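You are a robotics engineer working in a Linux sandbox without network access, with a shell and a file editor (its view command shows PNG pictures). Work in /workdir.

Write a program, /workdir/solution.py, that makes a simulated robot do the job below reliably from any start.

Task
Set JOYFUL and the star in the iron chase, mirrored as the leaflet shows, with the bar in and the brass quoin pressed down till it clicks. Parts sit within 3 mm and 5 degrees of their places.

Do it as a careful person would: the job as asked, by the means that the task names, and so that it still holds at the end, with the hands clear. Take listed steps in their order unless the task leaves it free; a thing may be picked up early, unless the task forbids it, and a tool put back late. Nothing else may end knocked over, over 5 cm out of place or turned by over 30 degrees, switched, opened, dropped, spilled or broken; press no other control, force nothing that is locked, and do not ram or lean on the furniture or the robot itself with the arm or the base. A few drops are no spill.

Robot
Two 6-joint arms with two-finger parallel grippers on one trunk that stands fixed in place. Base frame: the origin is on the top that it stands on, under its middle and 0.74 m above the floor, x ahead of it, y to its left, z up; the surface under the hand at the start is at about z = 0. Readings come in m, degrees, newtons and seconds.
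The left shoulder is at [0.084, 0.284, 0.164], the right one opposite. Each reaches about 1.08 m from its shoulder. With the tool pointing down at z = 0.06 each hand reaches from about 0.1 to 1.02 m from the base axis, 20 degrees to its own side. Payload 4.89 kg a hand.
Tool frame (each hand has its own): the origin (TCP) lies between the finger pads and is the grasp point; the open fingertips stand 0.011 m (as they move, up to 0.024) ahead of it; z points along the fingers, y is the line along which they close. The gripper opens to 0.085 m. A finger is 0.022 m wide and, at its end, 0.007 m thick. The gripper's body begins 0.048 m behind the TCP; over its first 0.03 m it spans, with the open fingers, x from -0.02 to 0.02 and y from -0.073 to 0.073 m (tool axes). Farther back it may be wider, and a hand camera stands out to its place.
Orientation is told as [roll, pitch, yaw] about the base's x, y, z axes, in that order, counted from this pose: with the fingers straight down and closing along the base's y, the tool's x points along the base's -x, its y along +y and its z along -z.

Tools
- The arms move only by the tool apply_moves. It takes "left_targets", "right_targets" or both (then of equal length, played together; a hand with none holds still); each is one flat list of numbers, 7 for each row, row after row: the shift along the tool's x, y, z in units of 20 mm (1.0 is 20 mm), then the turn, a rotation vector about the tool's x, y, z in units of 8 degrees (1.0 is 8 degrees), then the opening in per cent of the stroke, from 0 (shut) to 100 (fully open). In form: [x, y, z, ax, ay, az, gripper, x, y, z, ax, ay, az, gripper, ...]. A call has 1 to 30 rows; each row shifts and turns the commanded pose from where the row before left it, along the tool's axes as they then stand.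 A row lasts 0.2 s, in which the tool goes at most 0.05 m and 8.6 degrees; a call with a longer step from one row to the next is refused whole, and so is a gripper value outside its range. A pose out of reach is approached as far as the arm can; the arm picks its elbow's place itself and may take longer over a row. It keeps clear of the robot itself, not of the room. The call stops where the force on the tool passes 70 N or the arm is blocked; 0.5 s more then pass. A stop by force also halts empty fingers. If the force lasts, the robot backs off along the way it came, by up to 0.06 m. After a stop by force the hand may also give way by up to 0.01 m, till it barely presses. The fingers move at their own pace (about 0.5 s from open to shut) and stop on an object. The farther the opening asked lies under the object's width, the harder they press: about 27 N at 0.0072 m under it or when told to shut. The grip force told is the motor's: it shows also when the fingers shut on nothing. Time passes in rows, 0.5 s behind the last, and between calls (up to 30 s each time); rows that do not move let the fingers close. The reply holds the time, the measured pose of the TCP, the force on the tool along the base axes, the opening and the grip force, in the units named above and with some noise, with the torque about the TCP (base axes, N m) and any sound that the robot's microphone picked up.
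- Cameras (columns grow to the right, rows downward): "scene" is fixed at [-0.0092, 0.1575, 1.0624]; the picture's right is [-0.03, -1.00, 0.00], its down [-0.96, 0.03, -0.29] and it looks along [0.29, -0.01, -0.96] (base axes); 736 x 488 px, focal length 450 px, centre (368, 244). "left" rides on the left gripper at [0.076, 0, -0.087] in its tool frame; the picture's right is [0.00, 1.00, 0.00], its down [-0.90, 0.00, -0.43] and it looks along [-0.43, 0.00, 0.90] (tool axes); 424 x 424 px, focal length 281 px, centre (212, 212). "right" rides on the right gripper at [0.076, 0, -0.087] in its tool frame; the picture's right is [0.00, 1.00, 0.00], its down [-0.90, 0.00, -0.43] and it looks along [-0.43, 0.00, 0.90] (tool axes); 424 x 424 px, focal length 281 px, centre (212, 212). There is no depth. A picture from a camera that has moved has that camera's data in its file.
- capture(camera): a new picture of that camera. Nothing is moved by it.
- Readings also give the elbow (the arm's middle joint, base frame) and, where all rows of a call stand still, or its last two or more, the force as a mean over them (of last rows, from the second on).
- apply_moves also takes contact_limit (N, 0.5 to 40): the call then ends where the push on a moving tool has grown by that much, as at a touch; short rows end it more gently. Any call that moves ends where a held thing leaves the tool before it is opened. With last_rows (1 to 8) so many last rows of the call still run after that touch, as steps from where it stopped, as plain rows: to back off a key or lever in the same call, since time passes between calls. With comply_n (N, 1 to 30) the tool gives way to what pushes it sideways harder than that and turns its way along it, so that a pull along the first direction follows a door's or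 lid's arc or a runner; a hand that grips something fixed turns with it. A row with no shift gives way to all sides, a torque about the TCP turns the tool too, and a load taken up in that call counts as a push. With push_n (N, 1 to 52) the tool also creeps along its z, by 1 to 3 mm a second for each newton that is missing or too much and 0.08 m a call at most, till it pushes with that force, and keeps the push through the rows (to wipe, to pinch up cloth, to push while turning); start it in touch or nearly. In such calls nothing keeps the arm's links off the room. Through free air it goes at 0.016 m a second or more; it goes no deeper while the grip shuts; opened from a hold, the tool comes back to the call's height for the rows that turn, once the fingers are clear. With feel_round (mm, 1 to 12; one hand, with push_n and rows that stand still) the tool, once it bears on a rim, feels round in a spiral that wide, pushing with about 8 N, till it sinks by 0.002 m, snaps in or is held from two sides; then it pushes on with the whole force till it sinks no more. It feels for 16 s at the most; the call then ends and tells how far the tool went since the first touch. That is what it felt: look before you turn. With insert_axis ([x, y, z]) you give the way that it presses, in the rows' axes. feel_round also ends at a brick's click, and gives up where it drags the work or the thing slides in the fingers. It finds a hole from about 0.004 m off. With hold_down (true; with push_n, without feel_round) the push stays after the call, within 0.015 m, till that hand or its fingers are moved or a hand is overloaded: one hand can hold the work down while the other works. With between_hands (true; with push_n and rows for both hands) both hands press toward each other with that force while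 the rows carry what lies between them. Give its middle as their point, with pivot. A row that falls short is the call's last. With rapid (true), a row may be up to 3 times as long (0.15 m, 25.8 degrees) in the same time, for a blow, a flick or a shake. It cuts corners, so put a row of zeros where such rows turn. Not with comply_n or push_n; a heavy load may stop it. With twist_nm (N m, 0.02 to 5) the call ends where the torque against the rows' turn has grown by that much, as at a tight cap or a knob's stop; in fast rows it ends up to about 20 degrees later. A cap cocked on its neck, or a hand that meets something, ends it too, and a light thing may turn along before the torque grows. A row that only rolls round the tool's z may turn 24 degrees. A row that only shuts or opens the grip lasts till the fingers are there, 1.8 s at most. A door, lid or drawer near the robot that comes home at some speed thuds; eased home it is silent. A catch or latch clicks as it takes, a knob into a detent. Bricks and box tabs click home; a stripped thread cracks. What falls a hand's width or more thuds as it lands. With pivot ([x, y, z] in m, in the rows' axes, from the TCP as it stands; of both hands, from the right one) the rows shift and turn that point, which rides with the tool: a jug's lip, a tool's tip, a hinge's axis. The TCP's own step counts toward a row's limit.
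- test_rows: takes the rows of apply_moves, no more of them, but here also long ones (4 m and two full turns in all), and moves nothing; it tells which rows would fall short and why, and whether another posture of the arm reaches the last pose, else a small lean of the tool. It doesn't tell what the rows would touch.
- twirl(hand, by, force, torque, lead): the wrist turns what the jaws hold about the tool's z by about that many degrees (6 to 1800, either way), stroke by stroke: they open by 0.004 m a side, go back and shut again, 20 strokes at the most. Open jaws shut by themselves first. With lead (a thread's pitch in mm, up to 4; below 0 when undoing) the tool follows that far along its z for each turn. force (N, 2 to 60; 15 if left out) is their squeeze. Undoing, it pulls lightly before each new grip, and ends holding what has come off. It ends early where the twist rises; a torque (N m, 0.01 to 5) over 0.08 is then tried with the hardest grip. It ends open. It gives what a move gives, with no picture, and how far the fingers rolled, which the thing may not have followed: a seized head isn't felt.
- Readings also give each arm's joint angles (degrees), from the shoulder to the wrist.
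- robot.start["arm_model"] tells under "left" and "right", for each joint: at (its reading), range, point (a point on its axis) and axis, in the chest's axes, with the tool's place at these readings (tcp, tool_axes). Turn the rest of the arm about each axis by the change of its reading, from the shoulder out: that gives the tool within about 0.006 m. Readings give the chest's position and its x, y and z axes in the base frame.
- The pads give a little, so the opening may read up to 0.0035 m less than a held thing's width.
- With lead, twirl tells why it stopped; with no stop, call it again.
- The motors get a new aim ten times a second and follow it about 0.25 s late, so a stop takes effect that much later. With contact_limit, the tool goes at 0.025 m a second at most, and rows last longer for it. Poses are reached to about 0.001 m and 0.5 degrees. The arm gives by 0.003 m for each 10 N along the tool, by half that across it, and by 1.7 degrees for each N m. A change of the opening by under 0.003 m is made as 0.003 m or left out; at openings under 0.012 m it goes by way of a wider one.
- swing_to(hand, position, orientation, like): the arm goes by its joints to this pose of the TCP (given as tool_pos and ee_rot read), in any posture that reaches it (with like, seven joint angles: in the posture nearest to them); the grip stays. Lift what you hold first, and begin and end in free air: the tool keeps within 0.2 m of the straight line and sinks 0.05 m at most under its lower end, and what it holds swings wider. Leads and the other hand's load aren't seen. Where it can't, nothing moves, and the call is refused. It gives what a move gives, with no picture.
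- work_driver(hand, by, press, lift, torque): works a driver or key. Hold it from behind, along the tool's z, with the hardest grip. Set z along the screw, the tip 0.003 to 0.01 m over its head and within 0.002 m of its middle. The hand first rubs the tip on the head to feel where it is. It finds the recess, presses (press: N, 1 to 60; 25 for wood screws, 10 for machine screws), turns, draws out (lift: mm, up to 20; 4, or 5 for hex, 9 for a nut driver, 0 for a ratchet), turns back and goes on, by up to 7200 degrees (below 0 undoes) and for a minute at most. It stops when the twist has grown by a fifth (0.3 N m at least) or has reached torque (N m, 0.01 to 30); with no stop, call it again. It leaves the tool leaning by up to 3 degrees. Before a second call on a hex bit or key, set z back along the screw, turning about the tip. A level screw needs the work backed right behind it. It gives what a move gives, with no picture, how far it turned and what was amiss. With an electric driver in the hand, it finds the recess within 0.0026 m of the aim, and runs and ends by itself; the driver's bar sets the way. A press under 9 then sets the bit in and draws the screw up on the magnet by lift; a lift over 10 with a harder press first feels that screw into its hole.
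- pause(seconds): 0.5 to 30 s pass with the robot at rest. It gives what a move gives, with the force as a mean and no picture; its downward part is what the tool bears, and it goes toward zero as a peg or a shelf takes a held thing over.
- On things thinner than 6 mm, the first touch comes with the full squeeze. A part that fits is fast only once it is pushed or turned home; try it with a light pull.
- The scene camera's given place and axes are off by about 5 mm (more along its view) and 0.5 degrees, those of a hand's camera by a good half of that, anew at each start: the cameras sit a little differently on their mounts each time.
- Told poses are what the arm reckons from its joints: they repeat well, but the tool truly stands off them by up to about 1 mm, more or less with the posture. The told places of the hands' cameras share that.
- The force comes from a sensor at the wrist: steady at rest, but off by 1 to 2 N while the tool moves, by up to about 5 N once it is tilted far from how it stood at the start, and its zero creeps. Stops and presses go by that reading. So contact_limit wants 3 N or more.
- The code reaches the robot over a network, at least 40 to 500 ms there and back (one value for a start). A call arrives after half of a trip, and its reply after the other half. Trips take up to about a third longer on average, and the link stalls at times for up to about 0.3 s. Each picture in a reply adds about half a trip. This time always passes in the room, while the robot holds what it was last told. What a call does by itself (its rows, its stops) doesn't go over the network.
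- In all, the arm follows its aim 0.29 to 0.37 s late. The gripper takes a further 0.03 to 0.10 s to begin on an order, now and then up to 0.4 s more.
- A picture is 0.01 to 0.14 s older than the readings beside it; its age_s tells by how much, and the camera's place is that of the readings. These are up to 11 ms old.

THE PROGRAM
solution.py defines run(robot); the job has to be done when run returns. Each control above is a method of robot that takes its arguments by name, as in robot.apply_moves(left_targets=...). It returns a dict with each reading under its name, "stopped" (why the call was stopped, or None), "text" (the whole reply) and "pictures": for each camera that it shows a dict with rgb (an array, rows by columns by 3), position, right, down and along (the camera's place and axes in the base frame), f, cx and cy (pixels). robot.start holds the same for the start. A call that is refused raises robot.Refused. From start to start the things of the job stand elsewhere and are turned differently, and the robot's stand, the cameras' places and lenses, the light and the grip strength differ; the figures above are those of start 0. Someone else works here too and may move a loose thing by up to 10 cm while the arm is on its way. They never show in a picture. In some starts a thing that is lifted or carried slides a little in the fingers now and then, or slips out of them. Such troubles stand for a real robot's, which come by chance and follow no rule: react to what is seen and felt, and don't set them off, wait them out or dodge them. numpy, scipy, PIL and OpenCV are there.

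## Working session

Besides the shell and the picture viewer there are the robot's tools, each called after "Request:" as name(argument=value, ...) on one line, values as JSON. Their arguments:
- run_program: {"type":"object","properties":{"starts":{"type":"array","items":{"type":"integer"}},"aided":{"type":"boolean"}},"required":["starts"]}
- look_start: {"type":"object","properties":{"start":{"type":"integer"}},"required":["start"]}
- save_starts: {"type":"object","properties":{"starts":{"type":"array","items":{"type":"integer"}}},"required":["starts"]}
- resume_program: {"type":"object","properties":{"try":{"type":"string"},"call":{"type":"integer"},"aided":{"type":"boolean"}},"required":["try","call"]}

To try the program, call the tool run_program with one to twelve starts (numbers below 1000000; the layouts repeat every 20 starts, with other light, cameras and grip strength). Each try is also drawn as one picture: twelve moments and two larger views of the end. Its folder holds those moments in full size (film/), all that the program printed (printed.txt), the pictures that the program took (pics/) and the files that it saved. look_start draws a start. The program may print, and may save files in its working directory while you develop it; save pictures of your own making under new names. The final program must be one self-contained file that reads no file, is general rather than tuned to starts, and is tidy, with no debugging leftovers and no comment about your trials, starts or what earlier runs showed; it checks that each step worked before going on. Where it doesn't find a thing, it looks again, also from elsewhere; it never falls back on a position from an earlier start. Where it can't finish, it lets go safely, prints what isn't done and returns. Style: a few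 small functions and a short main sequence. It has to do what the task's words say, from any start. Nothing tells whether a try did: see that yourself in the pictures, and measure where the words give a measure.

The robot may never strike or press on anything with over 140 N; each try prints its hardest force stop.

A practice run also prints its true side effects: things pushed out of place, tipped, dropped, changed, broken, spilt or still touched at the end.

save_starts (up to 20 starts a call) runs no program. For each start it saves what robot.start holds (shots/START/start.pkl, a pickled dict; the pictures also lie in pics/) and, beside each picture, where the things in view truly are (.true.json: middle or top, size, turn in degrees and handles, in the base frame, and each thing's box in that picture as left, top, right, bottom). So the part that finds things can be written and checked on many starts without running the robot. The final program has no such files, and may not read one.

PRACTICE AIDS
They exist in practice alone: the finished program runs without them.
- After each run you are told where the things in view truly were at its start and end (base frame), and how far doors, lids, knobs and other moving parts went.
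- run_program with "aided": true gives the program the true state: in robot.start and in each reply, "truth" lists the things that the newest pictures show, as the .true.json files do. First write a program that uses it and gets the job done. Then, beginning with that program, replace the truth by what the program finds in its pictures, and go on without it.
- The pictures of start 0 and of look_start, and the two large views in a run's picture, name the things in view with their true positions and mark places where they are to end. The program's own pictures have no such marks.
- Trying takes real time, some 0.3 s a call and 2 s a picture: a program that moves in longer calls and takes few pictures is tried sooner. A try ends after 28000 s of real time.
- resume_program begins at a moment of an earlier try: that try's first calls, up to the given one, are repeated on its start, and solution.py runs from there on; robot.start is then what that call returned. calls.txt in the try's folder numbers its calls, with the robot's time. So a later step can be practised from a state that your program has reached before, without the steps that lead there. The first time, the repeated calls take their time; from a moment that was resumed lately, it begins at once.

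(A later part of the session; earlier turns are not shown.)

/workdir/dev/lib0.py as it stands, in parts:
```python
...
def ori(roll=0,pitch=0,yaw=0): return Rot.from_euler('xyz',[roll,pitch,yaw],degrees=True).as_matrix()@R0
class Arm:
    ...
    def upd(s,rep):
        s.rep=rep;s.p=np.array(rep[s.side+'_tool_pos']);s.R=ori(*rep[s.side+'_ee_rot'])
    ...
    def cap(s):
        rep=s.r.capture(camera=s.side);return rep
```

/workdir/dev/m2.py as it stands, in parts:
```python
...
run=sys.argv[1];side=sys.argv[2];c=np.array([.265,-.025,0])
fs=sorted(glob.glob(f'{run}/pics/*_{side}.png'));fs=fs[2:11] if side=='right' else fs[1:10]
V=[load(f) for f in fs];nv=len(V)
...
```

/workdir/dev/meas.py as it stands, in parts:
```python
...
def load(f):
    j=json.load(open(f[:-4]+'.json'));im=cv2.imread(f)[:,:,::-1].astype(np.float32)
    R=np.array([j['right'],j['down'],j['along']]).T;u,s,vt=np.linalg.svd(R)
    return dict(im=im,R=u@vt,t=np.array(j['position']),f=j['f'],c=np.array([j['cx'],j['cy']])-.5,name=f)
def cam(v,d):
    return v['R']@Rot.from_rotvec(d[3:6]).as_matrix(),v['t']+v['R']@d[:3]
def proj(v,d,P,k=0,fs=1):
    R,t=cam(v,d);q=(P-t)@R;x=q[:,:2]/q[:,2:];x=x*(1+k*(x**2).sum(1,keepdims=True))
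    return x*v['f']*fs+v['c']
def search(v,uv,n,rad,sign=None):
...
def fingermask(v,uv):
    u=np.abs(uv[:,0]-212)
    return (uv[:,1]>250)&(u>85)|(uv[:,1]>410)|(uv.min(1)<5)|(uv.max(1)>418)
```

View /workdir/tmp/a.png

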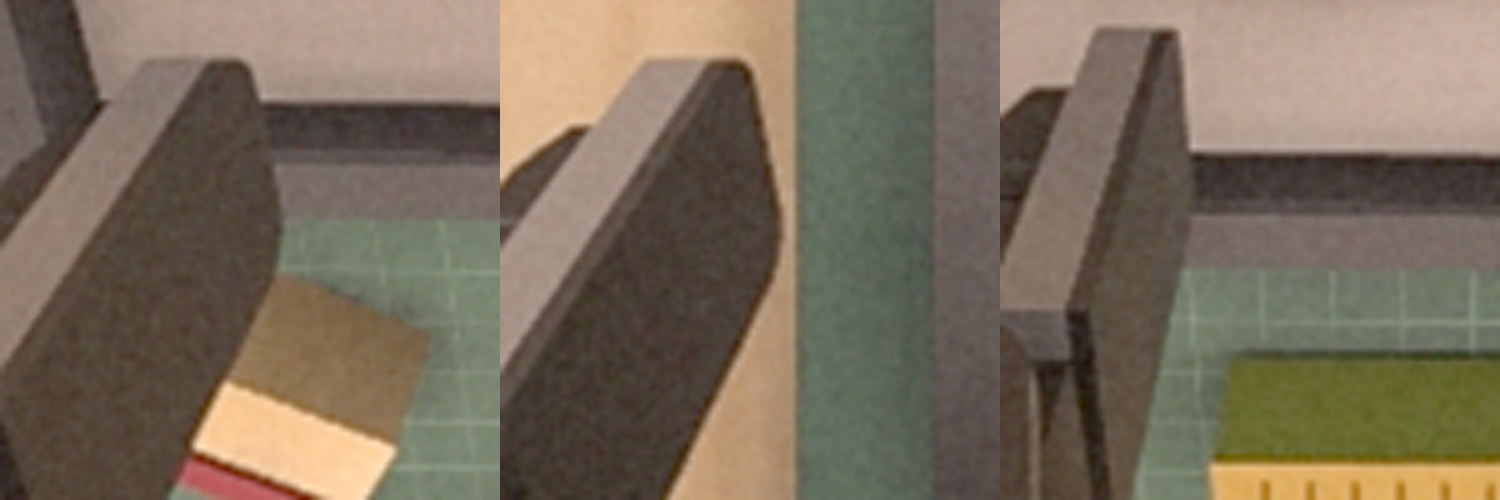

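```bash
cd /workdir; cat > dev/m3.py <<'EOF'
import sys;sys.path.insert(0,'dev')
from meas import *
def go(run,side):
    c=np.array([.265,-.025,0])
    fa=sorted(glob.glob(f'{run}/pics/*_{side}.png'));fs=fa[2:11] if side=='right' else fa[1:10]
    FV=[load(f) for f in (fa[10:15] if side=='right' else fa[9:14])]
    V=[load(f) for f in fs];nv=len(V)
    x0=np.r_[np.zeros(6),.0369,.0915,.012,np.zeros(6)]
    def model(x):
        ix,iy,zf=x[6:9];zt=.025;P=[];D=[];K=[];N=[]
        def seg(a,b,k,n,nrm):
            a=np.array(a);b=np.array(b);t=np.linspace(.08,.92,n)[:,None]
            P.append(a+t*(b-a));D.append(0*t+(b-a)/np.linalg.norm(b-a));K.append(np.full(n,k));N.append(0*t+nrm)
        for s in(-1,1):
            seg([s*ix,-iy,zt],[s*ix,iy,zt],1,30,[-s,0,0]);seg([-ix,s*iy,zt],[ix,s*iy,zt],1,15,[0,-s,0])
            seg([s*ix,-iy,zf],[s*ix,iy,zf],2,30,[-s,0,0]);seg([-ix,s*iy,zf],[ix,s*iy,zf],2,15,[0,-s,0])
        P,D,K,N=[np.concatenate(a) for a in (P,D,K,N)]
        return P@Rot.from_rotvec(x[12:15]).as_matrix().T+c+x[9:12],D,K,N
    x=x0.copy()
    for it,rad in enumerate([12,8,5,3,3,2,2,1.5]):
        P,D,K,N=model(x);obs=[]
        for i,v in enumerate(V):
            R,t=cam(v,x);face=((t-P)*N).sum(1)/np.linalg.norm(t-P,axis=1)
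            pj=lambda P:proj(v,x,P)
            uv=pj(P);d=pj(P+D*1e-4)-uv;d/=np.linalg.norm(d,axis=1)[:,None];n=np.c_[-d[:,1],d[:,0]]
            n*=np.sign(((pj(P+N*1e-4)-uv)*n).sum(1))[:,None]
            vis=np.where(K==2,face>.1,(face<-.03)|((face>.25)&(it>5)))&~fingermask(v,uv)
            vis&=~((N[:,0]>0)&(np.abs(np.abs(P[:,1]-c[1])-.03)<.009))
            off,m,ok=search(v,uv,n,rad,np.where((face>0)&(K==1),0,1));ok&=vis
            obs.append((ok,uv+off[:,None]*n,n))
        free=list(range(6))+(list(range(9,15)) if it>1 else [])+([6,7,8] if it>5 else [])
        def res(y):
            z=x.copy();z[free]=y;P=model(z)[0]
            return np.concatenate([((proj(v,z,P)-q)*n).sum(1)[ok] for v,(ok,q,n) in zip(V,obs)])
        s=least_squares(res,x[free],loss='soft_l1',f_scale=.3,x_scale=1e-3,max_nfev=10);x[free]=s.x
    print('cam',np.round(x[:3]*1e3,2),np.round(np.degrees(x[3:6]),2),'dims',np.round(x[6:9]*1e3,2),'chase',np.round(x[9:12]*1e3,2),np.round(np.degrees(x[12:]),2),'med',np.median(abs(s.fun)).round(3))
    # fingers, in the tool frame; told camera place in the tool frame from the readings
    import re
    lines=[l for l in open(run+'/printed.txt') if l.startswith(side)]
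    L=[l for l in lines if re.search(r'0\.0(79|80|8)\d* *\] ->',l)][2::2][:5]
    out=[]
    for v,l in zip(FV,L):
        p,e=[np.array(a.replace(',',' ').split(),float) for a in re.findall(r'\[([^\]]*)\]',l)[1:3]];gap=float(re.search(r'gap (\S+)',l)[1])
        Rt=Rot.from_euler('xyz',e,degrees=True).as_matrix()@np.diag([-1.,1,-1])
        w=dict(v,R=Rt.T@v['R'],t=Rt.T@(v['t']-p))
        if gap>.08: print('  told',np.round(w['t']*1e3,2),np.round(w['R'][:,2],4))
        zt={85:.011,51:.0205,36:.0225,17:.024,0:.024}[int(gap*1000+.4)];r=[]
        for sg in(-1,1):
            y=sg*gap/2;t=np.linspace(0,1,8)[:,None];res=[]
            for a,b,nn in (([.0103,y+sg*.002,zt],[.0103,y+sg*.006,zt],[0,0,1]),([-.007,y,zt],[.007,y,zt],[0,0,1]),([-.011,y,zt-.02],[-.011,y,zt-.004],[-1,0,0]),([.011,y+sg*.0075,zt-.012],[.011,y+sg*.0075,zt-.003],[0,sg,0])):
                P=np.array(a)+t*(np.array(b)-a);D=np.array(b)-a
                uv=proj(w,x,P);d=proj(w,x,P+D*1e-3)-uv;d/=np.linalg.norm(d,axis=1)[:,None];n=np.c_[-d[:,1],d[:,0]]
                k=((proj(w,x,P+np.array(nn)*1e-3)-uv)*n).sum(1);n*=np.sign(k)[:,None]
                off,m,ok=search(w,uv,n,4,np.ones(8));res.append(np.median((off/abs(k))[ok]) if ok.any() else np.nan)
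            r.append(np.round(res,2))
        print('  gap',gap,'zt',zt,*r)
for s in(5,16):
    for h in('right','left'): go(f'runs/004_start{s}',h)
EOF
python3 dev/m3.py
```

```text
cam [2.1  1.33 5.45] [ 0.01 -0.06  0.46] dims [36.72 91.02 12.1 ] chase [-0.56  0.07  0.65] [ 0.13 -0.28 -0.65] med 0.146
  told [ 77.1   -0.22 -86.9 ] [-4.286e-01 -5.000e-04  9.035e-01]
  gap 0.0851 zt 0.011 [-0.48 -1.14 -2.9   0.61] [-2.27  1.02  0.98 -1.24]
  gap 0.0511 zt 0.0205 [ 0.2   0.57 -1.7  -0.45] [-1.36 -0.92 -0.63 -0.53]
  gap 0.0359 zt 0.0225 [ 0.16  0.2  -2.11 -0.54] [-1.08 -1.92 -1.6  -0.43]
  gap 0.0173 zt 0.024 [-0.17  1.45 -1.32 -0.96] [-0.7  -4.5   0.17 -0.67]
  gap 0.0 zt 0.024 [-0.57 20.91  7.09 -0.14] [-0.67 20.91  7.09 -1.61]
cam [-3.19  0.06 -4.93] [ 0.2  -0.09  0.52] dims [36.47 90.58 11.86] chase [-0.91 -0.14  1.07] [ 0.08 -0.25 -0.59] med 0.167
  told [ 77.    -0.23 -87.6 ] [-4.289e-01  4.000e-04  9.033e-01]
  gap 0.0851 zt 0.011 [-1.01 -1.33 -2.47  0.11] [-2.6   0.95  1.11 -1.04]
  gap 0.0511 zt 0.0205 [-0.67 -2.33 -3.66 -0.15] [-1.78  1.71  1.55 -1.29]
  gap 0.0365 zt 0.0225 [-0.85 -2.38 -3.94 -0.46] [-1.71  3.46  2.72 -1.41]
  gap 0.0173 zt 0.024 [ -0.89 -12.76 -11.06  -0.41] [-1.37  4.71  4.3  -1.3 ]
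  gap 0.0 zt 0.024 [-1.55 30.82 19.24 -1.5 ] [-1.68 30.82 19.24 -1.72]
cam [ 0.78 -1.61 -5.82] [-0.06 -0.15  0.02] dims [36.89 91.23 12.81] chase [-1.51 -0.29  0.36] [-0.  -0.3  0. ] med 0.184
  told [ 76.8   -0.27 -87.  ] [-4.290e-01 -7.000e-04  9.033e-01]
  gap 0.0853 zt 0.011 [-2.39 -1.59 -1.77  0.3 ] [-2.46 -0.29 -0.46 -0.56]
  gap 0.0512 zt 0.0205 [-2.13 -2.61 -2.37 -0.47] [-2.25 -0.56 -0.29 -1.05]
  gap 0.036 zt 0.0225 [-1.81 -4.08 -3.3  -0.5 ] [-1.91 -0.91 -0.62 -1.01]
  gap 0.0172 zt 0.024 [-2.11 -7.12 -4.43 -0.69] [-2.23 -1.15  1.37 -1.22]
  gap 0.0 zt 0.024 [ -2.3  132.75 119.88  -1.74] [ -2.3  132.75 119.88    nan]
cam [ 2.36 -0.35 10.6 ] [ 0.16 -0.08 -0.34] dims [36.77 90.99 12.49] chase [-0.5  -0.33  1.22] [ 0.01 -0.32  0.37] med 0.168
  told [ 76.75  -0.7  -87.23] [-4.304e-01  6.000e-04  9.026e-01]
  gap 0.0853 zt 0.011 [  nan -1.58 -0.76 -0.41] [-2.28 -0.18 -0.52 -0.31]
  gap 0.0512 zt 0.0205 [-2.91 -2.31 -1.4  -0.6 ] [-2.14  0.12 -0.44 -1.07]
  gap 0.0364 zt 0.0225 [-2.6  -2.42 -1.31 -0.67] [-2.07  1.33  0.45 -1.27]
  gap 0.0172 zt 0.024 [-2.57 -5.98 -3.08 -0.58] [-2.27  0.48  0.97 -1.23]
  gap 0.0 zt 0.024 [-2.8  18.83 11.71 -1.55] [-2.69 18.83 11.71 -0.23]
```

```bash
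cd /workdir; cat > dev/m4.py <<'EOF'
import sys,re;sys.path.insert(0,'dev')
from meas import *
c=np.array([.265,-.025,0]);S=[]
for s in(5,16):
  for side in('right','left'):
    run=f'runs/004_start{s}'
    fa=sorted(glob.glob(f'{run}/pics/*_{side}.png'));fs=fa[2:11] if side=='right' else fa[1:10]
    FV=[load(f) for f in (fa[10:15] if side=='right' else fa[9:14])];V=[load(f) for f in fs]
    lines=[l for l in open(run+'/printed.txt') if l.startswith(side)]
    l=[l for l in lines if re.search(r'0\.0(79|80|8)\d* *\] ->',l)][2]
    p,e=[np.array(a.replace(',',' ').split(),float) for a in re.findall(r'\[([^\]]*)\]',l)[1:3]];gap=float(re.search(r'gap (\S+)',l)[1])
    Rt=Rot.from_euler('xyz',e,degrees=True).as_matrix()@np.diag([-1.,1,-1]);v=FV[0]
    mount=dict(R=Rt.T@v['R'],t=Rt.T@(v['t']-p))
    S.append((V,[dict(v,**mount) for v in V],gap,[dict(v,**mount) for v in FV]))
gn='ix iy zf bias ztip znear xfar yout yin'.split()
x=np.r_[.0369,.0915,.012,0,.011,.009,-.011,.0072,0,np.concatenate([np.r_[np.array(a)*1e-3,np.zeros(7)] for a in([2,1.5,5],[-3,0,-5],[1,-1,-6],[2,0,10])])]
def segs(L):
    P=[];D=[];K=[];N=[]
    for a,b,k,n,nrm in L:
        a=np.array(a);b=np.array(b);t=np.linspace(.08,.92,n)[:,None]
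        P.append(a+t*(b-a));D.append(0*t+(b-a)/np.linalg.norm(b-a));K.append(np.full(n,k));N.append(0*t+nrm)
    return [np.concatenate(a) for a in (P,D,K,N)]
def chase(x,y):
    ix,iy,zf=x[:3];zt=.025;L=[]
    for s in(-1,1):
        L+=[([s*ix,-iy,zt],[s*ix,iy,zt],1,30,[-s,0,0]),([-ix,s*iy,zt],[ix,s*iy,zt],1,15,[0,-s,0]),([s*ix,-iy,zf],[s*ix,iy,zf],2,30,[-s,0,0]),([-ix,s*iy,zf],[ix,s*iy,zf],2,15,[0,-s,0])]
    P,D,K,N=segs(L)
    return P@Rot.from_rotvec([0,0,y[9]]).as_matrix().T+c+y[6:9],D,K,N
def finger(x,gap):
    zt,zn,xf,yo,yi=x[4:9];L=[]
    for sg in(-1,1):
        y=sg*(gap/2+yi)
        L+=[([.011,y+sg*.002,zn],[.011,y+sg*.006,zn],5,5,[0,0,1]),([-.007,y,zt],[.007,y,zt],6,8,[0,-sg,0]),([xf,y,zt-.025],[xf,y,zt-.005],7,8,[0,-sg,0]),([.011,y+sg*yo,zt-.012],[.011,y+sg*yo,zt-.004],8,5,[0,sg,0])]
    return segs(L)
for it,rad in enumerate([6,5,4,3,3,2,2,1.5,1.5]):
    obs=[]
    for j,(V,W,gap,_) in enumerate(S):
        y=x[9+10*j:19+10*j]
        for fg,(P,D,K,N),VV in((0,chase(x,y),V),(1,finger(x,gap),W)):
          for v in VV:
            R,t=cam(v,y);face=((t-P)*N).sum(1)/np.linalg.norm(t-P,axis=1)
            pj=lambda P:proj(v,y,P)
            uv=pj(P);d=pj(P+D*1e-4)-uv;d/=np.linalg.norm(d,axis=1)[:,None];n=np.c_[-d[:,1],d[:,0]]
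            n*=np.sign(((pj(P+N*1e-4)-uv)*n).sum(1))[:,None]
            if fg: vis=np.ones(len(P),bool)&(it>1)
            else:
                vis=np.where(K==2,face>.1,(face<-.03))&~fingermask(v,uv)
                vis&=~((N[:,0]>0)&(np.abs(np.abs(P[:,1]-c[1])-.03)<.009))
            off,m,ok=search(v,uv,n,rad,np.ones(len(P)));ok&=vis&(m>10)
            obs.append((j,fg,v,ok,uv+off[:,None]*n,n,K))
    free=list(range(9,49))+([4,5,6,7] if it>1 else [])+([0,1,2,3] if it>4 else [])
    def res(yy,split=False):
        z=x.copy();z[free]=yy;M=[(chase(z,z[9+10*j:19+10*j])[0],finger(z,S[j][2])[0]) for j in range(4)]
        r=[(((proj(v,z[9+10*j:19+10*j],M[j][fg])-q)*n).sum(1)+z[3]*1e3)[ok] for j,fg,v,ok,q,n,K in obs]
        return r if split else np.concatenate(r)
    s=least_squares(res,x[free],loss='soft_l1',f_scale=.3,x_scale=1e-3,max_nfev=6);x[free]=s.x
print({n:round(float(a)*1e3,2) for n,a in zip(gn,x)},np.median(abs(s.fun)))
r=res(s.x,True)
for j in range(4):
    y=x[9+10*j:19+10*j]
    print('cam',np.round(y[:3]*1e3,2),np.round(np.degrees(y[3:6]),2),'chase',np.round(y[6:9]*1e3,2),np.degrees(y[9]).round(2))
    rr=np.concatenate([a for a,o in zip(r,obs) if o[0]==j]);kk=np.concatenate([o[6][o[3]] for o in obs if o[0]==j])
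    print('   ',{int(k):(round(float(np.median(rr[kk==k])),2),round(float(np.median(abs(rr[kk==k]))),2)) for k in set(kk)})
    out=[]
    for w,g in zip(S[j][3],(.0852,.0511,.036,.0173,0)):
        best=[]
        for sg in(-1,1):
            P=np.array([[.011,sg*(g/2+d),{.0852:.009,.0511:.019,.036:.021,.0173:.022,0:.022}[g]] for d in np.linspace(.002,.006,6)])
            uv=proj(w,y,P);k=(proj(w,y,P+[0,0,.001])-uv)[:,1];n=np.tile([0,-1.],(6,1))
            off,m,ok=search(w,uv,n,4,np.ones(6));best.append(P[0,2]*1e3+np.median(off/abs(k)))
        out.append(np.round(best,2))
    print('    znear by gap',*out)
EOF
time python3 dev/m4.py
```

```text
{'ix': 36.68, 'iy': 90.97, 'zf': 14.22, 'bias': -0.06, 'ztip': 9.83, 'znear': 7.73, 'xfar': -9.89, 'yout': 7.28, 'yin': 0.0} 0.15298301292765984
cam [2.69 1.78 4.3 ] [ 0.09 -0.2  -0.16] chase [-0.54  0.06 -0.46] -0.07
    {1: (0.0, 0.15), 2: (-0.02, 0.17), 5: (-0.15, 0.21), 6: (-0.02, 0.1), 7: (0.0, 0.09), 8: (-0.14, 0.19)}
    znear by gap [7.86 7.77] [17.91 17.64] [20.02 19.73] [21.28 21.29] [21.09 21.14]
cam [-2.67 -0.03 -6.28] [ 0.18 -0.21 -0.06] chase [-0.9  -0.17 -1.04] -0.05
    {1: (-0.43, 0.43), 2: (-0.06, 0.17), 5: (-0.15, 0.42), 6: (0.07, 0.1), 7: (0.04, 0.06), 8: (-0.18, 0.18)}
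    znear by gap [7.96 8.02] [17.89 17.95] [19.84 19.88] [21.5  21.52] [21.01 21.02]
cam [ 1.42 -1.65 -6.04] [-0.07 -0.32 -0.03] chase [-1.58 -0.33 -0.51] 0.01
    {1: (0.22, 0.24), 2: (0.06, 0.19), 5: (-0.0, 0.11), 6: (-0.06, 0.13), 7: (-0.01, 0.06), 8: (0.35, 0.35)}
    znear by gap [7.6  7.69] [17.35 17.34] [19.64 19.65] [20.83 20.77] [20.68 20.7 ]
cam [ 3.52 -0.9  10.27] [ 0.03 -0.41  0.08] chase [-0.56 -0.38 -0.28] -0.13
    {1: (0.07, 0.12), 2: (0.06, 0.22), 5: (0.06, 0.15), 6: (-0.03, 0.12), 7: (-0.03, 0.08), 8: (0.12, 0.18)}
    znear by gap [7.72 7.71] [17.36 17.39] [19.58 19.51] [20.98 20.94] [20.63 20.66]
real	0m7.808s
user	0m11.269s
sys	0m0.172s
```

```bash
cd /workdir; cat dev/lib0.py > solution.py; cat >> solution.py <<'EOF'
def run(robot):
    a=Arm(robot,'right');c=np.array([.265,-.025,0])
    a.go([a.p[0],a.p[1],.37]);a.go([.3,-.025,.3]);a.go([.265,-.025,.08],ori(0,0,-90),grip=0)
    R=ori(0,0,-90)
    def touch(p,d,lim=3):
        a.go(p,R);rep=a.go(np.array(p)+d,R,step=.0004,contact_limit=lim);print('    ',rep['text'][:300].replace('\n','|') if 0 else rep['stopped'])
        rep=robot.pause(seconds=.5);a.upd(rep);print('   TOUCH',a.p,rep['right_contact_force'])
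        a.go(p,R)
    touch([.275,-.025,.042],[0,0,-.011])
    a.go([.275,-.025,.06]);a.go([.265+.0415,-.025,.06])
    touch([.265+.0415,-.025,.054],[0,0,-.011])
    a.go([.265+.0415,-.025,.07]);a.go([.275,-.025,.07])
    touch([.289,-.025,.042],[.011,0,0])
    touch([.275,.05,.042],[0,.011,0])
    touch([.275,-.1,.042],[0,-.011,0])
    touch([.241,-.09,.042],[-.011,0,0])
    a.go([.289,-.025,.042]);a.go([.2985,-.025,.042],step=.001);a.cap();rep=a.go([.289,-.025,.042]);print([t for t in rep['truth'] if 'chase' in t['name']])
    a.go([.275,-.025,.08]);a.go([.275,-.18,.08])
    for g,z in((0,.038),(100,.025),(59,.035),(42,.037),(16,.038)):
        a.go([.25,-.165,.05],grip=g);a.go(a.p)
        touch([.25,-.165,z],[0,0,-.011])
    a.go([.25,-.165,.08])
    for d in(.0003,.0005,.001,.002,.005,-.0003,-.0005,-.001,-.002,-.005):
        a.go(a.p+[d,0,0],R)
    for i in range(5): a.go([.25,-.165,.08],R)
    a.go([.3,-.165,.08],R);
    for i in range(3): a.upd(robot.pause(seconds=.5));print(a.p,a.rep['right_ee_rot'])
    for i in range(3): a.upd(robot.apply_moves(right_targets=[0,0,0,0,0,0,16]));print(a.p,a.rep['right_ee_rot'])
    print(robot.test_rows(right_targets=[0,0,0,0,0,0,16]))
    print(robot.test_rows(right_targets=[-5,10,0,0,0,0,16,0,0,0,0,0,-20,16]))
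    print(robot.test_rows(right_targets=[0,15,0,0,0,0,16]))
    print(robot.test_rows(right_targets=[0,-15,0,0,0,0,16]))
    print(robot.test_rows(right_targets=[-25,0,0,0,0,0,16]))
EOF
```

```text
(no output)
```

Request:
run_program(starts=[5], aided=true)

```text
start 5: the program ran to its end; ended at 130 s after 95 calls; force stops 0; side effects: none; picture: runs/005_start5/film.png
truly, at the start (base frame, m): letter j block middle [0.397, 0.162, 0.02], turned -135.0 degrees; letter o block middle [0.221, -0.246, 0.02], turned 83.0 degrees; letter y block middle [0.256, 0.149, 0.02], turned 147.0 degrees; letter f block middle [0.302, -0.241, 0.02], turned 125.0 degrees; letter u block middle [0.365, 0.23, 0.02], turned -9.0 degrees; letter l block middle [0.346, -0.099, 0.02], turned -30.0 degrees; star block middle [0.345, 0.062, 0.02], turned 96.0 degrees; spacing bar middle [0.403, -0.025, 0.017], turned -90.0 degrees; brass quoin middle [0.351, -0.025, 0.019], turned -90.0 degrees; greeting in type leaflet middle [0.579, 0.043, 0.133], turned -90.0 degrees; envelope pack middle [0.62, 0.465, 0.01], turned -83.0 degrees; letterpress board middle [0.315, -0.025, 0.004], turned -90.0 degrees; iron chase middle [0.265, -0.025, 0.017], turned -90.0 degrees
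truly, at the end (base frame, m): letter j block middle [0.397, 0.162, 0.02], turned -135.0 degrees; letter o block middle [0.221, -0.246, 0.02], turned 83.0 degrees; letter y block middle [0.256, 0.149, 0.02], turned 147.0 degrees; letter f block middle [0.302, -0.241, 0.02], turned 125.0 degrees; letter u block middle [0.365, 0.23, 0.02], turned -10.0 degrees; letter l block middle [0.346, -0.099, 0.02], turned -30.0 degrees; star block middle [0.345, 0.062, 0.02], turned 96.0 degrees; spacing bar middle [0.403, -0.025, 0.017], turned -90.0 degrees; brass quoin middle [0.351, -0.025, 0.019], turned -90.0 degrees; iron chase middle [0.267, -0.025, 0.017], turned -90.0 degrees; letterpress board middle [0.315, -0.025, 0.004], turned -90.0 degrees; envelope pack middle [0.62, 0.465, 0.01], turned -83.0 degrees; greeting in type leaflet middle [0.579, 0.043, 0.133], turned -90.0 degrees; jute twine middle [0.63, -0.455, 0.037], turned 90.0 degrees
], 'yaw': -83.0, 'tilt': 0, 'foot_top_z': [0.0, 0.02]}, {'name': 'greeting in type leaflet', 'centre': [0.579, 0.043, 0.133], 'size': [0.42, 0.193, 0.265], 'yaw': -90.0, 'tilt': 0, 'foot_top_z': [0.0, 0.265]}, {'name': 'jute twine', 'centre': [0.63, -0.455, 0.037], 'size': [0.05, 0.05, 0.074], 'yaw': 90.0, 'tilt': 0, 'foot_top_z': [0.0, 0.074]}], 'pictures': {}}
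{'stopped': None, 'text': 'every row is in reach', 'every row is in reach': '', 'truth': [{'name': 'letter j block', 'centre': [0.397, 0.162, 0.02], 'size': [0.018, 0.036, 0.023], 'yaw': -135.0, 'tilt': 0, 'foot_top_z': [0.008, 0.031]}, {'name': 'letter o block', 'centre': [0.221, -0.246, 0.02], 'size': [0.03, 0.036, 0.023], 'yaw': 83.0, 'tilt': 0, 'foot_top_z': [0.008, 0.031]}, {'name': 'letter y block', 'centre': [0.256, 0.149, 0.02], 'size': [0.026, 0.036, 0.023], 'yaw': 147.0, 'tilt': 0, 'foot_top_z': [0.008, 0.031]}, {'name': 'letter f block', 'centre': [0.302, -0.241, 0.02], 'size': [0.023, 0.036, 0.023], 'yaw': 125.0, 'tilt': 0, 'foot_top_z': [0.008, 0.031]}, {'name': 'letter u block', 'centre': [0.365, 0.23, 0.02], 'size': [0.028, 0.036, 0.023], 'yaw': -10.0, 'tilt': 0, 'foot_top_z': [0.008, 0.031]}, {'name': 'letter l block', 'centre': [0.346, -0.099, 0.02], 'size': [0.02, 0.036, 0.023], 'yaw': -30.0, 'tilt': 0, 'foot_top_z': [0.008, 0.031]}, {'name': 'star block', 'centre': [0.345, 0.062, 0.02], 'size': [0.034, 0.036, 0.023], 'yaw': 96.0, 'tilt': 0, 'foot_top_z': [0.008, 0.031]}, {'name': 'spacing bar', 'centre': [0.403, -0.025, 0.017], 'size': [0.18, 0.014, 0.018], 'yaw': -90.0, 'tilt': 0, 'foot_top_z': [0.008, 0.026]}, {'name': 'brass quoin', 'centre': [0.351, -0.025, 0.019], 'size': [0.05, 0.022, 0.021], 'yaw': -90.0, 'tilt': 0, 'foot_top_z': [0.008, 0.029]}, {'name': 'iron chase', 'centre': [0.267, -0.025, 0.017], 'size': [0.201, 0.093, 0.017], 'yaw': -90.0, 'tilt': 0, 'foot_top_z': [0.008, 0.025]}, {'name': 'letterpress board', 'centre': [0.315, -0.025, 0.004], 'size': [0.52, 0.24, 0.008], 'yaw': -90.0, 'tilt': 0, 'foot_top_z': [0.0, 0.008]}, {'name': 'envelope pack', 'centre': [0.62, 0.465, 0.01], 'size': [0.162, 0.114, 0.02], 'yaw': -83.0, 'tilt': 0, 'foot_top_z':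 [0.0, 0.02]}, {'name': 'greeting in type leaflet', 'centre': [0.579, 0.043, 0.133], 'size': [0.42, 0.193, 0.265], 'yaw': -90.0, 'tilt': 0, 'foot_top_z': [0.0, 0.265]}, {'name': 'jute twine', 'centre': [0.63, -0.455, 0.037], 'size': [0.05, 0.05, 0.074], 'yaw': 90.0, 'tilt': 0, 'foot_top_z': [0.0, 0.074]}], 'pictures': {}}
```

```bash
cd /workdir; d=$(ls -d runs/* | tail -1); grep -B2 TOUCH $d/printed.txt | grep -v '^--' | cut -c1-260 | grep -v '^     '; grep -B3 -A1 "iron" $d/printed.txt | cut -c1-300; tail -27 $d/printed.txt | cut -c1-900 | sed "s/'truth.*//"
```

```text
right go [ 0.275 -0.025  0.031] -> [ 0.2749 -0.0249  0.0372] [0.1, -0.2, -89.9] F [-0.7, -0.2, 0.8] gap 0.0 24.3 stopped in row 16 (right hand): the force on the tool changed by as much as was asked; the commanded pose now lies on the row's line, as far along 
   TOUCH [ 0.2749 -0.0249  0.0372] [-0.5, -0.5, 0.7]
right go [ 0.3065 -0.025   0.043 ] -> [ 0.3063 -0.0246  0.0489] [0.1, -0.2, -90.0] F [0.1, -0.2, 0.3] gap 0.0 27.5 stopped in row 15 (right hand): the force on the tool changed by as much as was asked; the commanded pose now lies on the row's line, as far alon
   TOUCH [ 0.3063 -0.0246  0.0489] [0.2, 0.1, 0.0]
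right go [ 0.3   -0.025  0.042] -> [ 0.2915 -0.0247  0.042 ] [0.1, -0.2, -89.9] F [-0.4, 0.2, 0.7] gap 0.0 27.5 stopped in row 9 (right hand): the force on the tool changed by as much as was asked; the commanded pose now lies on the row's line, as far along as
   TOUCH [ 0.2915 -0.0247  0.042 ] [-0.2, 0.1, 0.7]
right go [0.275 0.061 0.042] -> [0.2746 0.0544 0.0414] [0.1, -0.2, -90.0] F [0.3, -0.9, 0.6] gap 0.0 26.7 stopped in row 15 (right hand): the force on the tool changed by as much as was asked; the commanded pose now lies on the row's line, as far along as the 
   TOUCH [0.2747 0.0544 0.0415] [0.4, -0.8, 0.7]
right go [ 0.275 -0.111  0.042] -> [ 0.2746 -0.1046  0.0418] [0.0, 0.1, -89.9] F [0.4, 1.8, 0.0] gap 0.0 23.8 stopped in row 14 (right hand): the force on the tool changed by as much as was asked; the commanded pose now lies on the row's line, as far along as 
   TOUCH [ 0.2746 -0.1046  0.0418] [0.2, 1.1, -0.1]
right go [ 0.23  -0.09   0.042] -> [ 0.2388 -0.0899  0.0422] [0.0, 0.1, -90.4] F [0.9, 0.2, -0.1] gap 0.0 27.5 stopped in row 10 (right hand): the force on the tool changed by as much as was asked; the commanded pose now lies on the row's line, as far along as
   TOUCH [ 0.2389 -0.0898  0.0422] [0.9, 0.0, 0.0]
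right go [ 0.25  -0.165  0.027] -> [ 0.2503 -0.1653  0.0319] [0.0, 0.1, -89.9] F [0.1, 0.2, 0.7] gap 0.0 24.1 stopped in row 18 (right hand): the force on the tool changed by as much as was asked; the commanded pose now lies on the row's line, as far along as 
   TOUCH [ 0.2503 -0.1652  0.0319] [0.3, -0.1, 0.7]
right go [ 0.25  -0.165  0.014] -> [ 0.2497 -0.165   0.0192] [0.1, 0.1, -89.9] F [0.5, 0.6, 1.9] gap 0.0847 0.1 stopped in row 18 (right hand): the force on the tool changed by as much as was asked; the commanded pose now lies on the row's line, as far along a
   TOUCH [ 0.2497 -0.165   0.0192] [0.6, 0.9, 1.5]
right go [ 0.25  -0.165  0.024] -> [ 0.25   -0.165   0.0289] [0.0, 0.1, -90.1] F [0.1, 0.0, 0.3] gap 0.05 0.2 stopped in row 18 (right hand): the force on the tool changed by as much as was asked; the commanded pose now lies on the row's line, as far along as 
   TOUCH [ 0.25  -0.165  0.029] [-0.2, 0.1, 0.3]
right go [ 0.25  -0.165  0.026] -> [ 0.2503 -0.1651  0.0309] [0.0, 0.0, -90.1] F [0.2, -0.3, 0.2] gap 0.0359 0.0 stopped in row 18 (right hand): the force on the tool changed by as much as was asked; the commanded pose now lies on the row's line, as far along 
   TOUCH [ 0.2504 -0.1651  0.0309] [0.2, 0.0, 0.0]
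right go [ 0.25  -0.165  0.027] -> [ 0.25   -0.1651  0.0324] [-0.3, 0.0, -90.2] F [0.1, 0.2, -0.2] gap 0.0141 0.1 stopped in row 17 (right hand): the force on the tool changed by as much as was asked; the commanded pose now lies on the row's line, as far along
   TOUCH [ 0.25   -0.1651  0.0324] [0.2, 0.1, 0.2]
right go [ 0.289 -0.025  0.042] -> [ 0.2887 -0.0246  0.0411] [0.0, -0.1, -89.9] F [-0.3, -0.7, -0.6] gap 0.0 27.2 None t 50.8
right go [ 0.2985 -0.025   0.042 ] -> [ 0.2981 -0.0249  0.0436] [0.0, 0.1, -89.9] F [-3.4, -0.9, 3.6] gap 0.0 27.3 None t 53.6
right go [ 0.289 -0.025  0.042] -> [ 0.2896 -0.0259  0.0401] [0.0, 0.1, -89.9] F [0.1, 0.2, 0.5] gap 0.0 27.1 None t 54.8
[{'name': 'iron chase', 'centre': [0.267, -0.025, 0.017], 'size': [0.201, 0.093, 0.017], 'yaw': -90.0, 'tilt': 0, 'foot_top_z': [0.008, 0.025]}]
right go [ 0.275 -0.025  0.08 ] -> [ 0.2747 -0.024   0.0803] [0.1, 0.1, -89.9] F [-0.2, 0.0, 0.7] gap 0.0 26.8 None t 56.0
--
[ 0.3001 -0.1645  0.0798] [-0.2, 0.0, -89.7]
[ 0.3001 -0.1645  0.0798] [-0.2, 0.0, -89.7]
[ 0.3001 -0.1645  0.0798] [-0.2, 0.0, -89.7]
{'stopped': None, 'text': 'every row is in reach', 'every row is in reach': '', 'truth': [{'name': 'letter j block', 'centre': [0.397, 0.162, 0.02], 'size': [0.018, 0.036, 0.023], 'yaw': -135.0, 'tilt': 0, 'foot_top_z': [0.008, 0.031]}, {'name': 'letter o block', 'centre': [0.221, -0.246, 0.02], 'si
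{'stopped': None, 'text': 'every row is in reach', 'every row is in reach': '', 'truth': [{'name': 'letter j block', 'centre': [0.397, 0.162, 0.02], 'size': [0.018, 0.036, 0.023], 'yaw': -135.0, 'tilt': 0, 'foot_top_z': [0.008, 0.031]}, {'name': 'letter o block', 'centre': [0.221, -0.246, 0.02], 'si
{'stopped': None, 'text': 'every row is in reach', 'every row is in reach': '', 'truth': [{'name': 'letter j block', 'centre': [0.397, 0.162, 0.02], 'size': [0.018, 0.036, 0.023], 'yaw': -135.0, 'tilt': 0, 'foot_top_z': [0.008, 0.031]}, {'name': 'letter o block', 'centre': [0.221, -0.246, 0.02], 'si
{'stopped': None, 'text': 'every row is in reach', 'every row is in reach': '', 'truth': [{'name': 'letter j block', 'centre': [0.397, 0.162, 0.02], 'size': [0.018, 0.036, 0.023], 'yaw': -135.0, 'tilt': 0, 'foot_top_z': [0.008, 0.031]}, {'name': 'letter o block', 'centre': [0.221, -0.246, 0.02], 'si
{'stopped': None, 'text': 'every row is in reach', 'every row is in reach': '', 'truth': [{'name': 'letter j block', 'centre': [0.397, 0.162, 0.02], 'size': [0.018, 0.036, 0.023], 'yaw': -135.0, 'tilt': 0, 'foot_top_z': [0.008, 0.031]}, {'name': 'letter o block', 'centre': [0.221, -0.246, 0.02], 'si
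right go [ 0.2502 -0.1652  0.0799] -> [ 0.2499 -0.1652  0.0796] [-0.3, -0.1, -90.3] F [0.6, -0.2, -0.1] gap 0.0141 0.1 None t 108.7
right go [ 0.2504 -0.1652  0.0796] -> [ 0.2511 -0.1646  0.0796] [0.2, 0.1, -89.7] F [-0.3, 0.2, 0.3] gap 0.0141 0.1 None t 109.6
right go [ 0.2521 -0.1646  0.0796] -> [ 0.252  -0.1644  0.0794] [-0.3, -0.1, -90.3] F [0.2, -0.1, 0.1] gap 0.0141 0.0 None t 110.6
right go [ 0.254  -0.1644  0.0794] -> [ 0.2535 -0.1652  0.0794] [0.2, 0.1, -89.7] F [-0.7, 0.7, 0.0] gap 0.0141 0.0 None t 111.5
right go [ 0.2585 -0.1652  0.0794] -> [ 0.2586 -0.1646  0.0797] [0.4, -0.4, -90.2] F [0.0, 0.2, 0.2] gap 0.0141 0.0 None t 112.5
right go [ 0.2583 -0.1646  0.0797] -> [ 0.2587 -0.1645  0.0797] [-0.4, 0.4, -89.8] F [-0.1, 0.3, 0.0] gap 0.0141 0.0 None t 113.4
right go [ 0.2582 -0.1645  0.0797] -> [ 0.2577 -0.165   0.0795] [-0.2, -0.1, -90.2] F [0.2, 0.5, -0.4] gap 0.0141 0.1 None t 114.4
right go [ 0.2567 -0.165   0.0795] -> [ 0.2565 -0.1653  0.0794] [0.3, 0.1, -89.7] F [-0.9, 0.3, 0.3] gap 0.0141 0.0 None t 115.4
right go [ 0.2545 -0.1653  0.0794] -> [ 0.2547 -0.1648  0.0796] [-0.2, -0.1, -90.2] F [0.0, -0.3, 0.2] gap 0.0141 0.0 None t 116.3
right go [ 0.2497 -0.1648  0.0796] -> [ 0.2496 -0.1644  0.0797] [0.3, 0.1, -90.2] F [-0.1, 0.0, 0.0] gap 0.0141 0.0 None t 117.3
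right go [ 0.25  -0.165  0.08 ] -> [ 0.25   -0.1656  0.0794] [-0.2, -0.1, -89.7] F [0.3, 0.4, 0.3] gap 0.0141 0.0 None t 118.2
right go [ 0.25  -0.165  0.08 ] -> [ 0.2504 -0.1649  0.0807] [0.3, 0.1, -90.2] F [-0.4, -0.4, 0.0] gap 0.0141 0.0 None t 119.2
right go [ 0.25  -0.165  0.08 ] -> [ 0.2504 -0.165   0.0806] [-0.2, -0.1, -90.2] F [-0.3, -0.4, -0.7] gap 0.0141 0.0 None t 120.2
right go [ 0.25  -0.165  0.08 ] -> [ 0.2493 -0.1653  0.0793] [-0.2, -0.1, -89.7] F [1.0, 0.4, 0.2] gap 0.0141 0.0 None t 121.1
right go [ 0.25  -0.165  0.08 ] -> [ 0.2504 -0.165   0.0803] [0.3, 0.1, -90.3] F [0.2, 0.1, -0.1] gap 0.0141 0.0 None t 122.1
right go [ 0.3   -0.165  0.08 ] -> [ 0.3004 -0.1645  0.0797] [-0.3, -0.1, -89.7] F [-0.2, -0.1, 0.1] gap 0.0141 0.0 None t 123.2
[ 0.3001 -0.1645  0.0798] [-0.2, 0.0, -89.7]
[ 0.3001 -0.1645  0.0798] [-0.2, 0.0, -89.7]
[ 0.3001 -0.1645  0.0798] [-0.2, 0.0, -89.7]
[ 0.3001 -0.1645  0.0798] [-0.2, 0.0, -89.7]
[ 0.3001 -0.1645  0.0798] [-0.2, 0.0, -89.7]
[ 0.3001 -0.1645  0.0798] [-0.2, 0.0, -89.7]
{'stopped': None, 'text': 'every row is in reach', 'every row is in reach': '', 
{'stopped': None, 'text': 'every row is in reach', 'every row is in reach': '', 
{'stopped': None, 'text': 'every row is in reach', 'every row is in reach': '', 
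{'stopped': None, 'text': 'every row is in reach', 'every row is in reach': '', 
{'stopped': None, 'text': 'every row is in reach', 'every row is in reach': '', 
```

```bash
cd /workdir; grep -m1 "stopped in row" runs/005_start5/printed.txt | cut -c150-700; cat dev/lib0.py > solution.py; cat >> solution.py <<'EOF'
def run(robot):
    import builtins
    f=open('log.txt','w');op=builtins.print
    def print(*a): op(*a,file=f,flush=True)
    globals()['print']=lambda *a:None
    a=Arm(robot,'right');c=np.array([.265,-.025,0])
    cp,cR=a.p.copy(),a.R.copy()
    def go(p,R=None,extra=0,step=.04,tag=''):
        nonlocal cp,cR
        a.p,a.R=cp,cR;R=cR if R is None else R;p=np.array(p,float)
        rows=a.rows(p,R,a.grip,step)+[[0]*6+[a.grip]]*extra
        a.upd(robot.apply_moves(right_targets=[float(x) for r in rows for x in r]));cp,cR=p,R
        print(tag,len(rows),np.round((a.p-p)*1e3,1),np.round(np.degrees(Rot.from_matrix(a.R@R.T).as_rotvec()),2))
    go([a.p[0],a.p[1],.37]);go([.3,-.025,.3]);go([.265,-.025,.1],ori(0,0,-90));go(cp,tag='still')
    for ex in(0,2,4):
        for d in([.05,0,0],[0,.05,0],[-.05,-.05,0],[0,0,-.03],[0,0,.03]): go(cp+d,extra=ex,tag=f'big{d}')
    for d in(.0003,.0003,.0005,.001,.002,-.0003,-.0003,-.0005,-.001,-.002): go(cp+[d,0,0],extra=1,tag=f'x{d}')
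    for d in(.0003,.0003,.0005,.001,-.0003,-.0003,-.0005,-.001): go(cp+[0,d,0],extra=1,tag=f'y{d}')
    for i in range(4): go(cp+[0,0,-.004],step=.001,tag='slowdown')
    a.go([.265,-.025,.08],ori(0,0,-90),grip=18)
    R=ori(0,0,-90)
    def touch(p,d,lim=3):
        a.go(p,R);rep=a.go(np.array(p)+d,R,step=.0004,contact_limit=lim)
        rep=robot.pause(seconds=.5);a.upd(rep);print('   TOUCH',a.p,rep['right_contact_force'],rep['right_finger_gap'],rep['right_ee_rot'])
        a.go(p,R)
    for dz in(.001,.003,.005,.007,.010):
        touch([.278,-.09,.025+.0244-dz],[.0115,0,0]);touch([.252,-.09,.025+.0244-dz],[-.0115,0,0])
    for dz in(.002,.010):
        touch([.275,.05,.025+.0244-dz],[0,.011,0]);touch([.275,-.1,.025+.0244-dz],[0,-.011,0])
    a.go([.265,-.025,.12],ori(0,0,0),grip=100)
    def tr(p,R):
        rv=np.degrees(Rot.from_matrix(a.R.T@R).as_rotvec())/8
        r=robot.test_rows(right_targets=[float(x) for x in list(a.R.T@(np.array(p)-a.p)/.02)+list(rv)+[100]]);r.pop('truth',0);print(p,r)
    tr([.116,-.261,.04],ori());tr([.06,-.05,.04],ori());tr([.223,-.423,.04],ori());tr([.138,.179,.04],ori());tr([.3,.0,.1],ori(0,0,179));tr([.3,.0,.1],ori(0,0,-170));tr([1.3,.0,.1],ori())
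    a.go([.40,-.13,.12],ori(0,-25,0));a.go([.475,-.127,.07],ori(0,-25,0));a.cap()
EOF
```

```text
force on the tool changed by as much as was asked; the commanded pose now lies on the row's line, as far along as the tool got t 11.2
```

Request:
run_program(starts=[5])

```text
start 5: the program ran to its end; ended at 182 s after 110 calls; force stops 0; side effects: none; picture: runs/006_start5/film.png
truly, at the start (base frame, m): letter j block middle [0.397, 0.162, 0.02], turned -135.0 degrees; letter o block middle [0.221, -0.246, 0.02], turned 83.0 degrees; letter y block middle [0.256, 0.149, 0.02], turned 147.0 degrees; letter f block middle [0.302, -0.241, 0.02], turned 125.0 degrees; letter u block middle [0.365, 0.23, 0.02], turned -9.0 degrees; letter l block middle [0.346, -0.099, 0.02], turned -30.0 degrees; star block middle [0.345, 0.062, 0.02], turned 96.0 degrees; spacing bar middle [0.403, -0.025, 0.017], turned -90.0 degrees; brass quoin middle [0.351, -0.025, 0.019], turned -90.0 degrees; greeting in type leaflet middle [0.579, 0.043, 0.133], turned -90.0 degrees; envelope pack middle [0.62, 0.465, 0.01], turned -83.0 degrees; letterpress board middle [0.315, -0.025, 0.004], turned -90.0 degrees; iron chase middle [0.265, -0.025, 0.017], turned -90.0 degrees
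truly, at the end (base frame, m): letter j block middle [0.404, 0.163, 0.02], turned -135.0 degrees; letter o block middle [0.223, -0.242, 0.02], turned 82.0 degrees; letter y block middle [0.263, 0.152, 0.02], turned 146.0 degrees; letter f block middle [0.303, -0.236, 0.02], turned 126.0 degrees; letter u block middle [0.373, 0.232, 0.02], turned -9.0 degrees; letter l block middle [0.349, -0.096, 0.02], turned -31.0 degrees; star block middle [0.351, 0.065, 0.02], turned 95.0 degrees; spacing bar middle [0.408, -0.023, 0.017], turned -91.0 degrees; brass quoin middle [0.356, -0.022, 0.019], turned -91.0 degrees; greeting in type leaflet middle [0.579, 0.043, 0.133], turned -90.0 degrees; letterpress board middle [0.32, -0.022, 0.004], turned -91.0 degrees; iron chase middle [0.275, -0.021, 0.017], turned -92.0 degrees; envelope pack middle [0.62, 0.465, 0.01], turned -83.0 degrees; jute twine middle [0.63, -0.455, 0.037], turned 90.0 degrees
```

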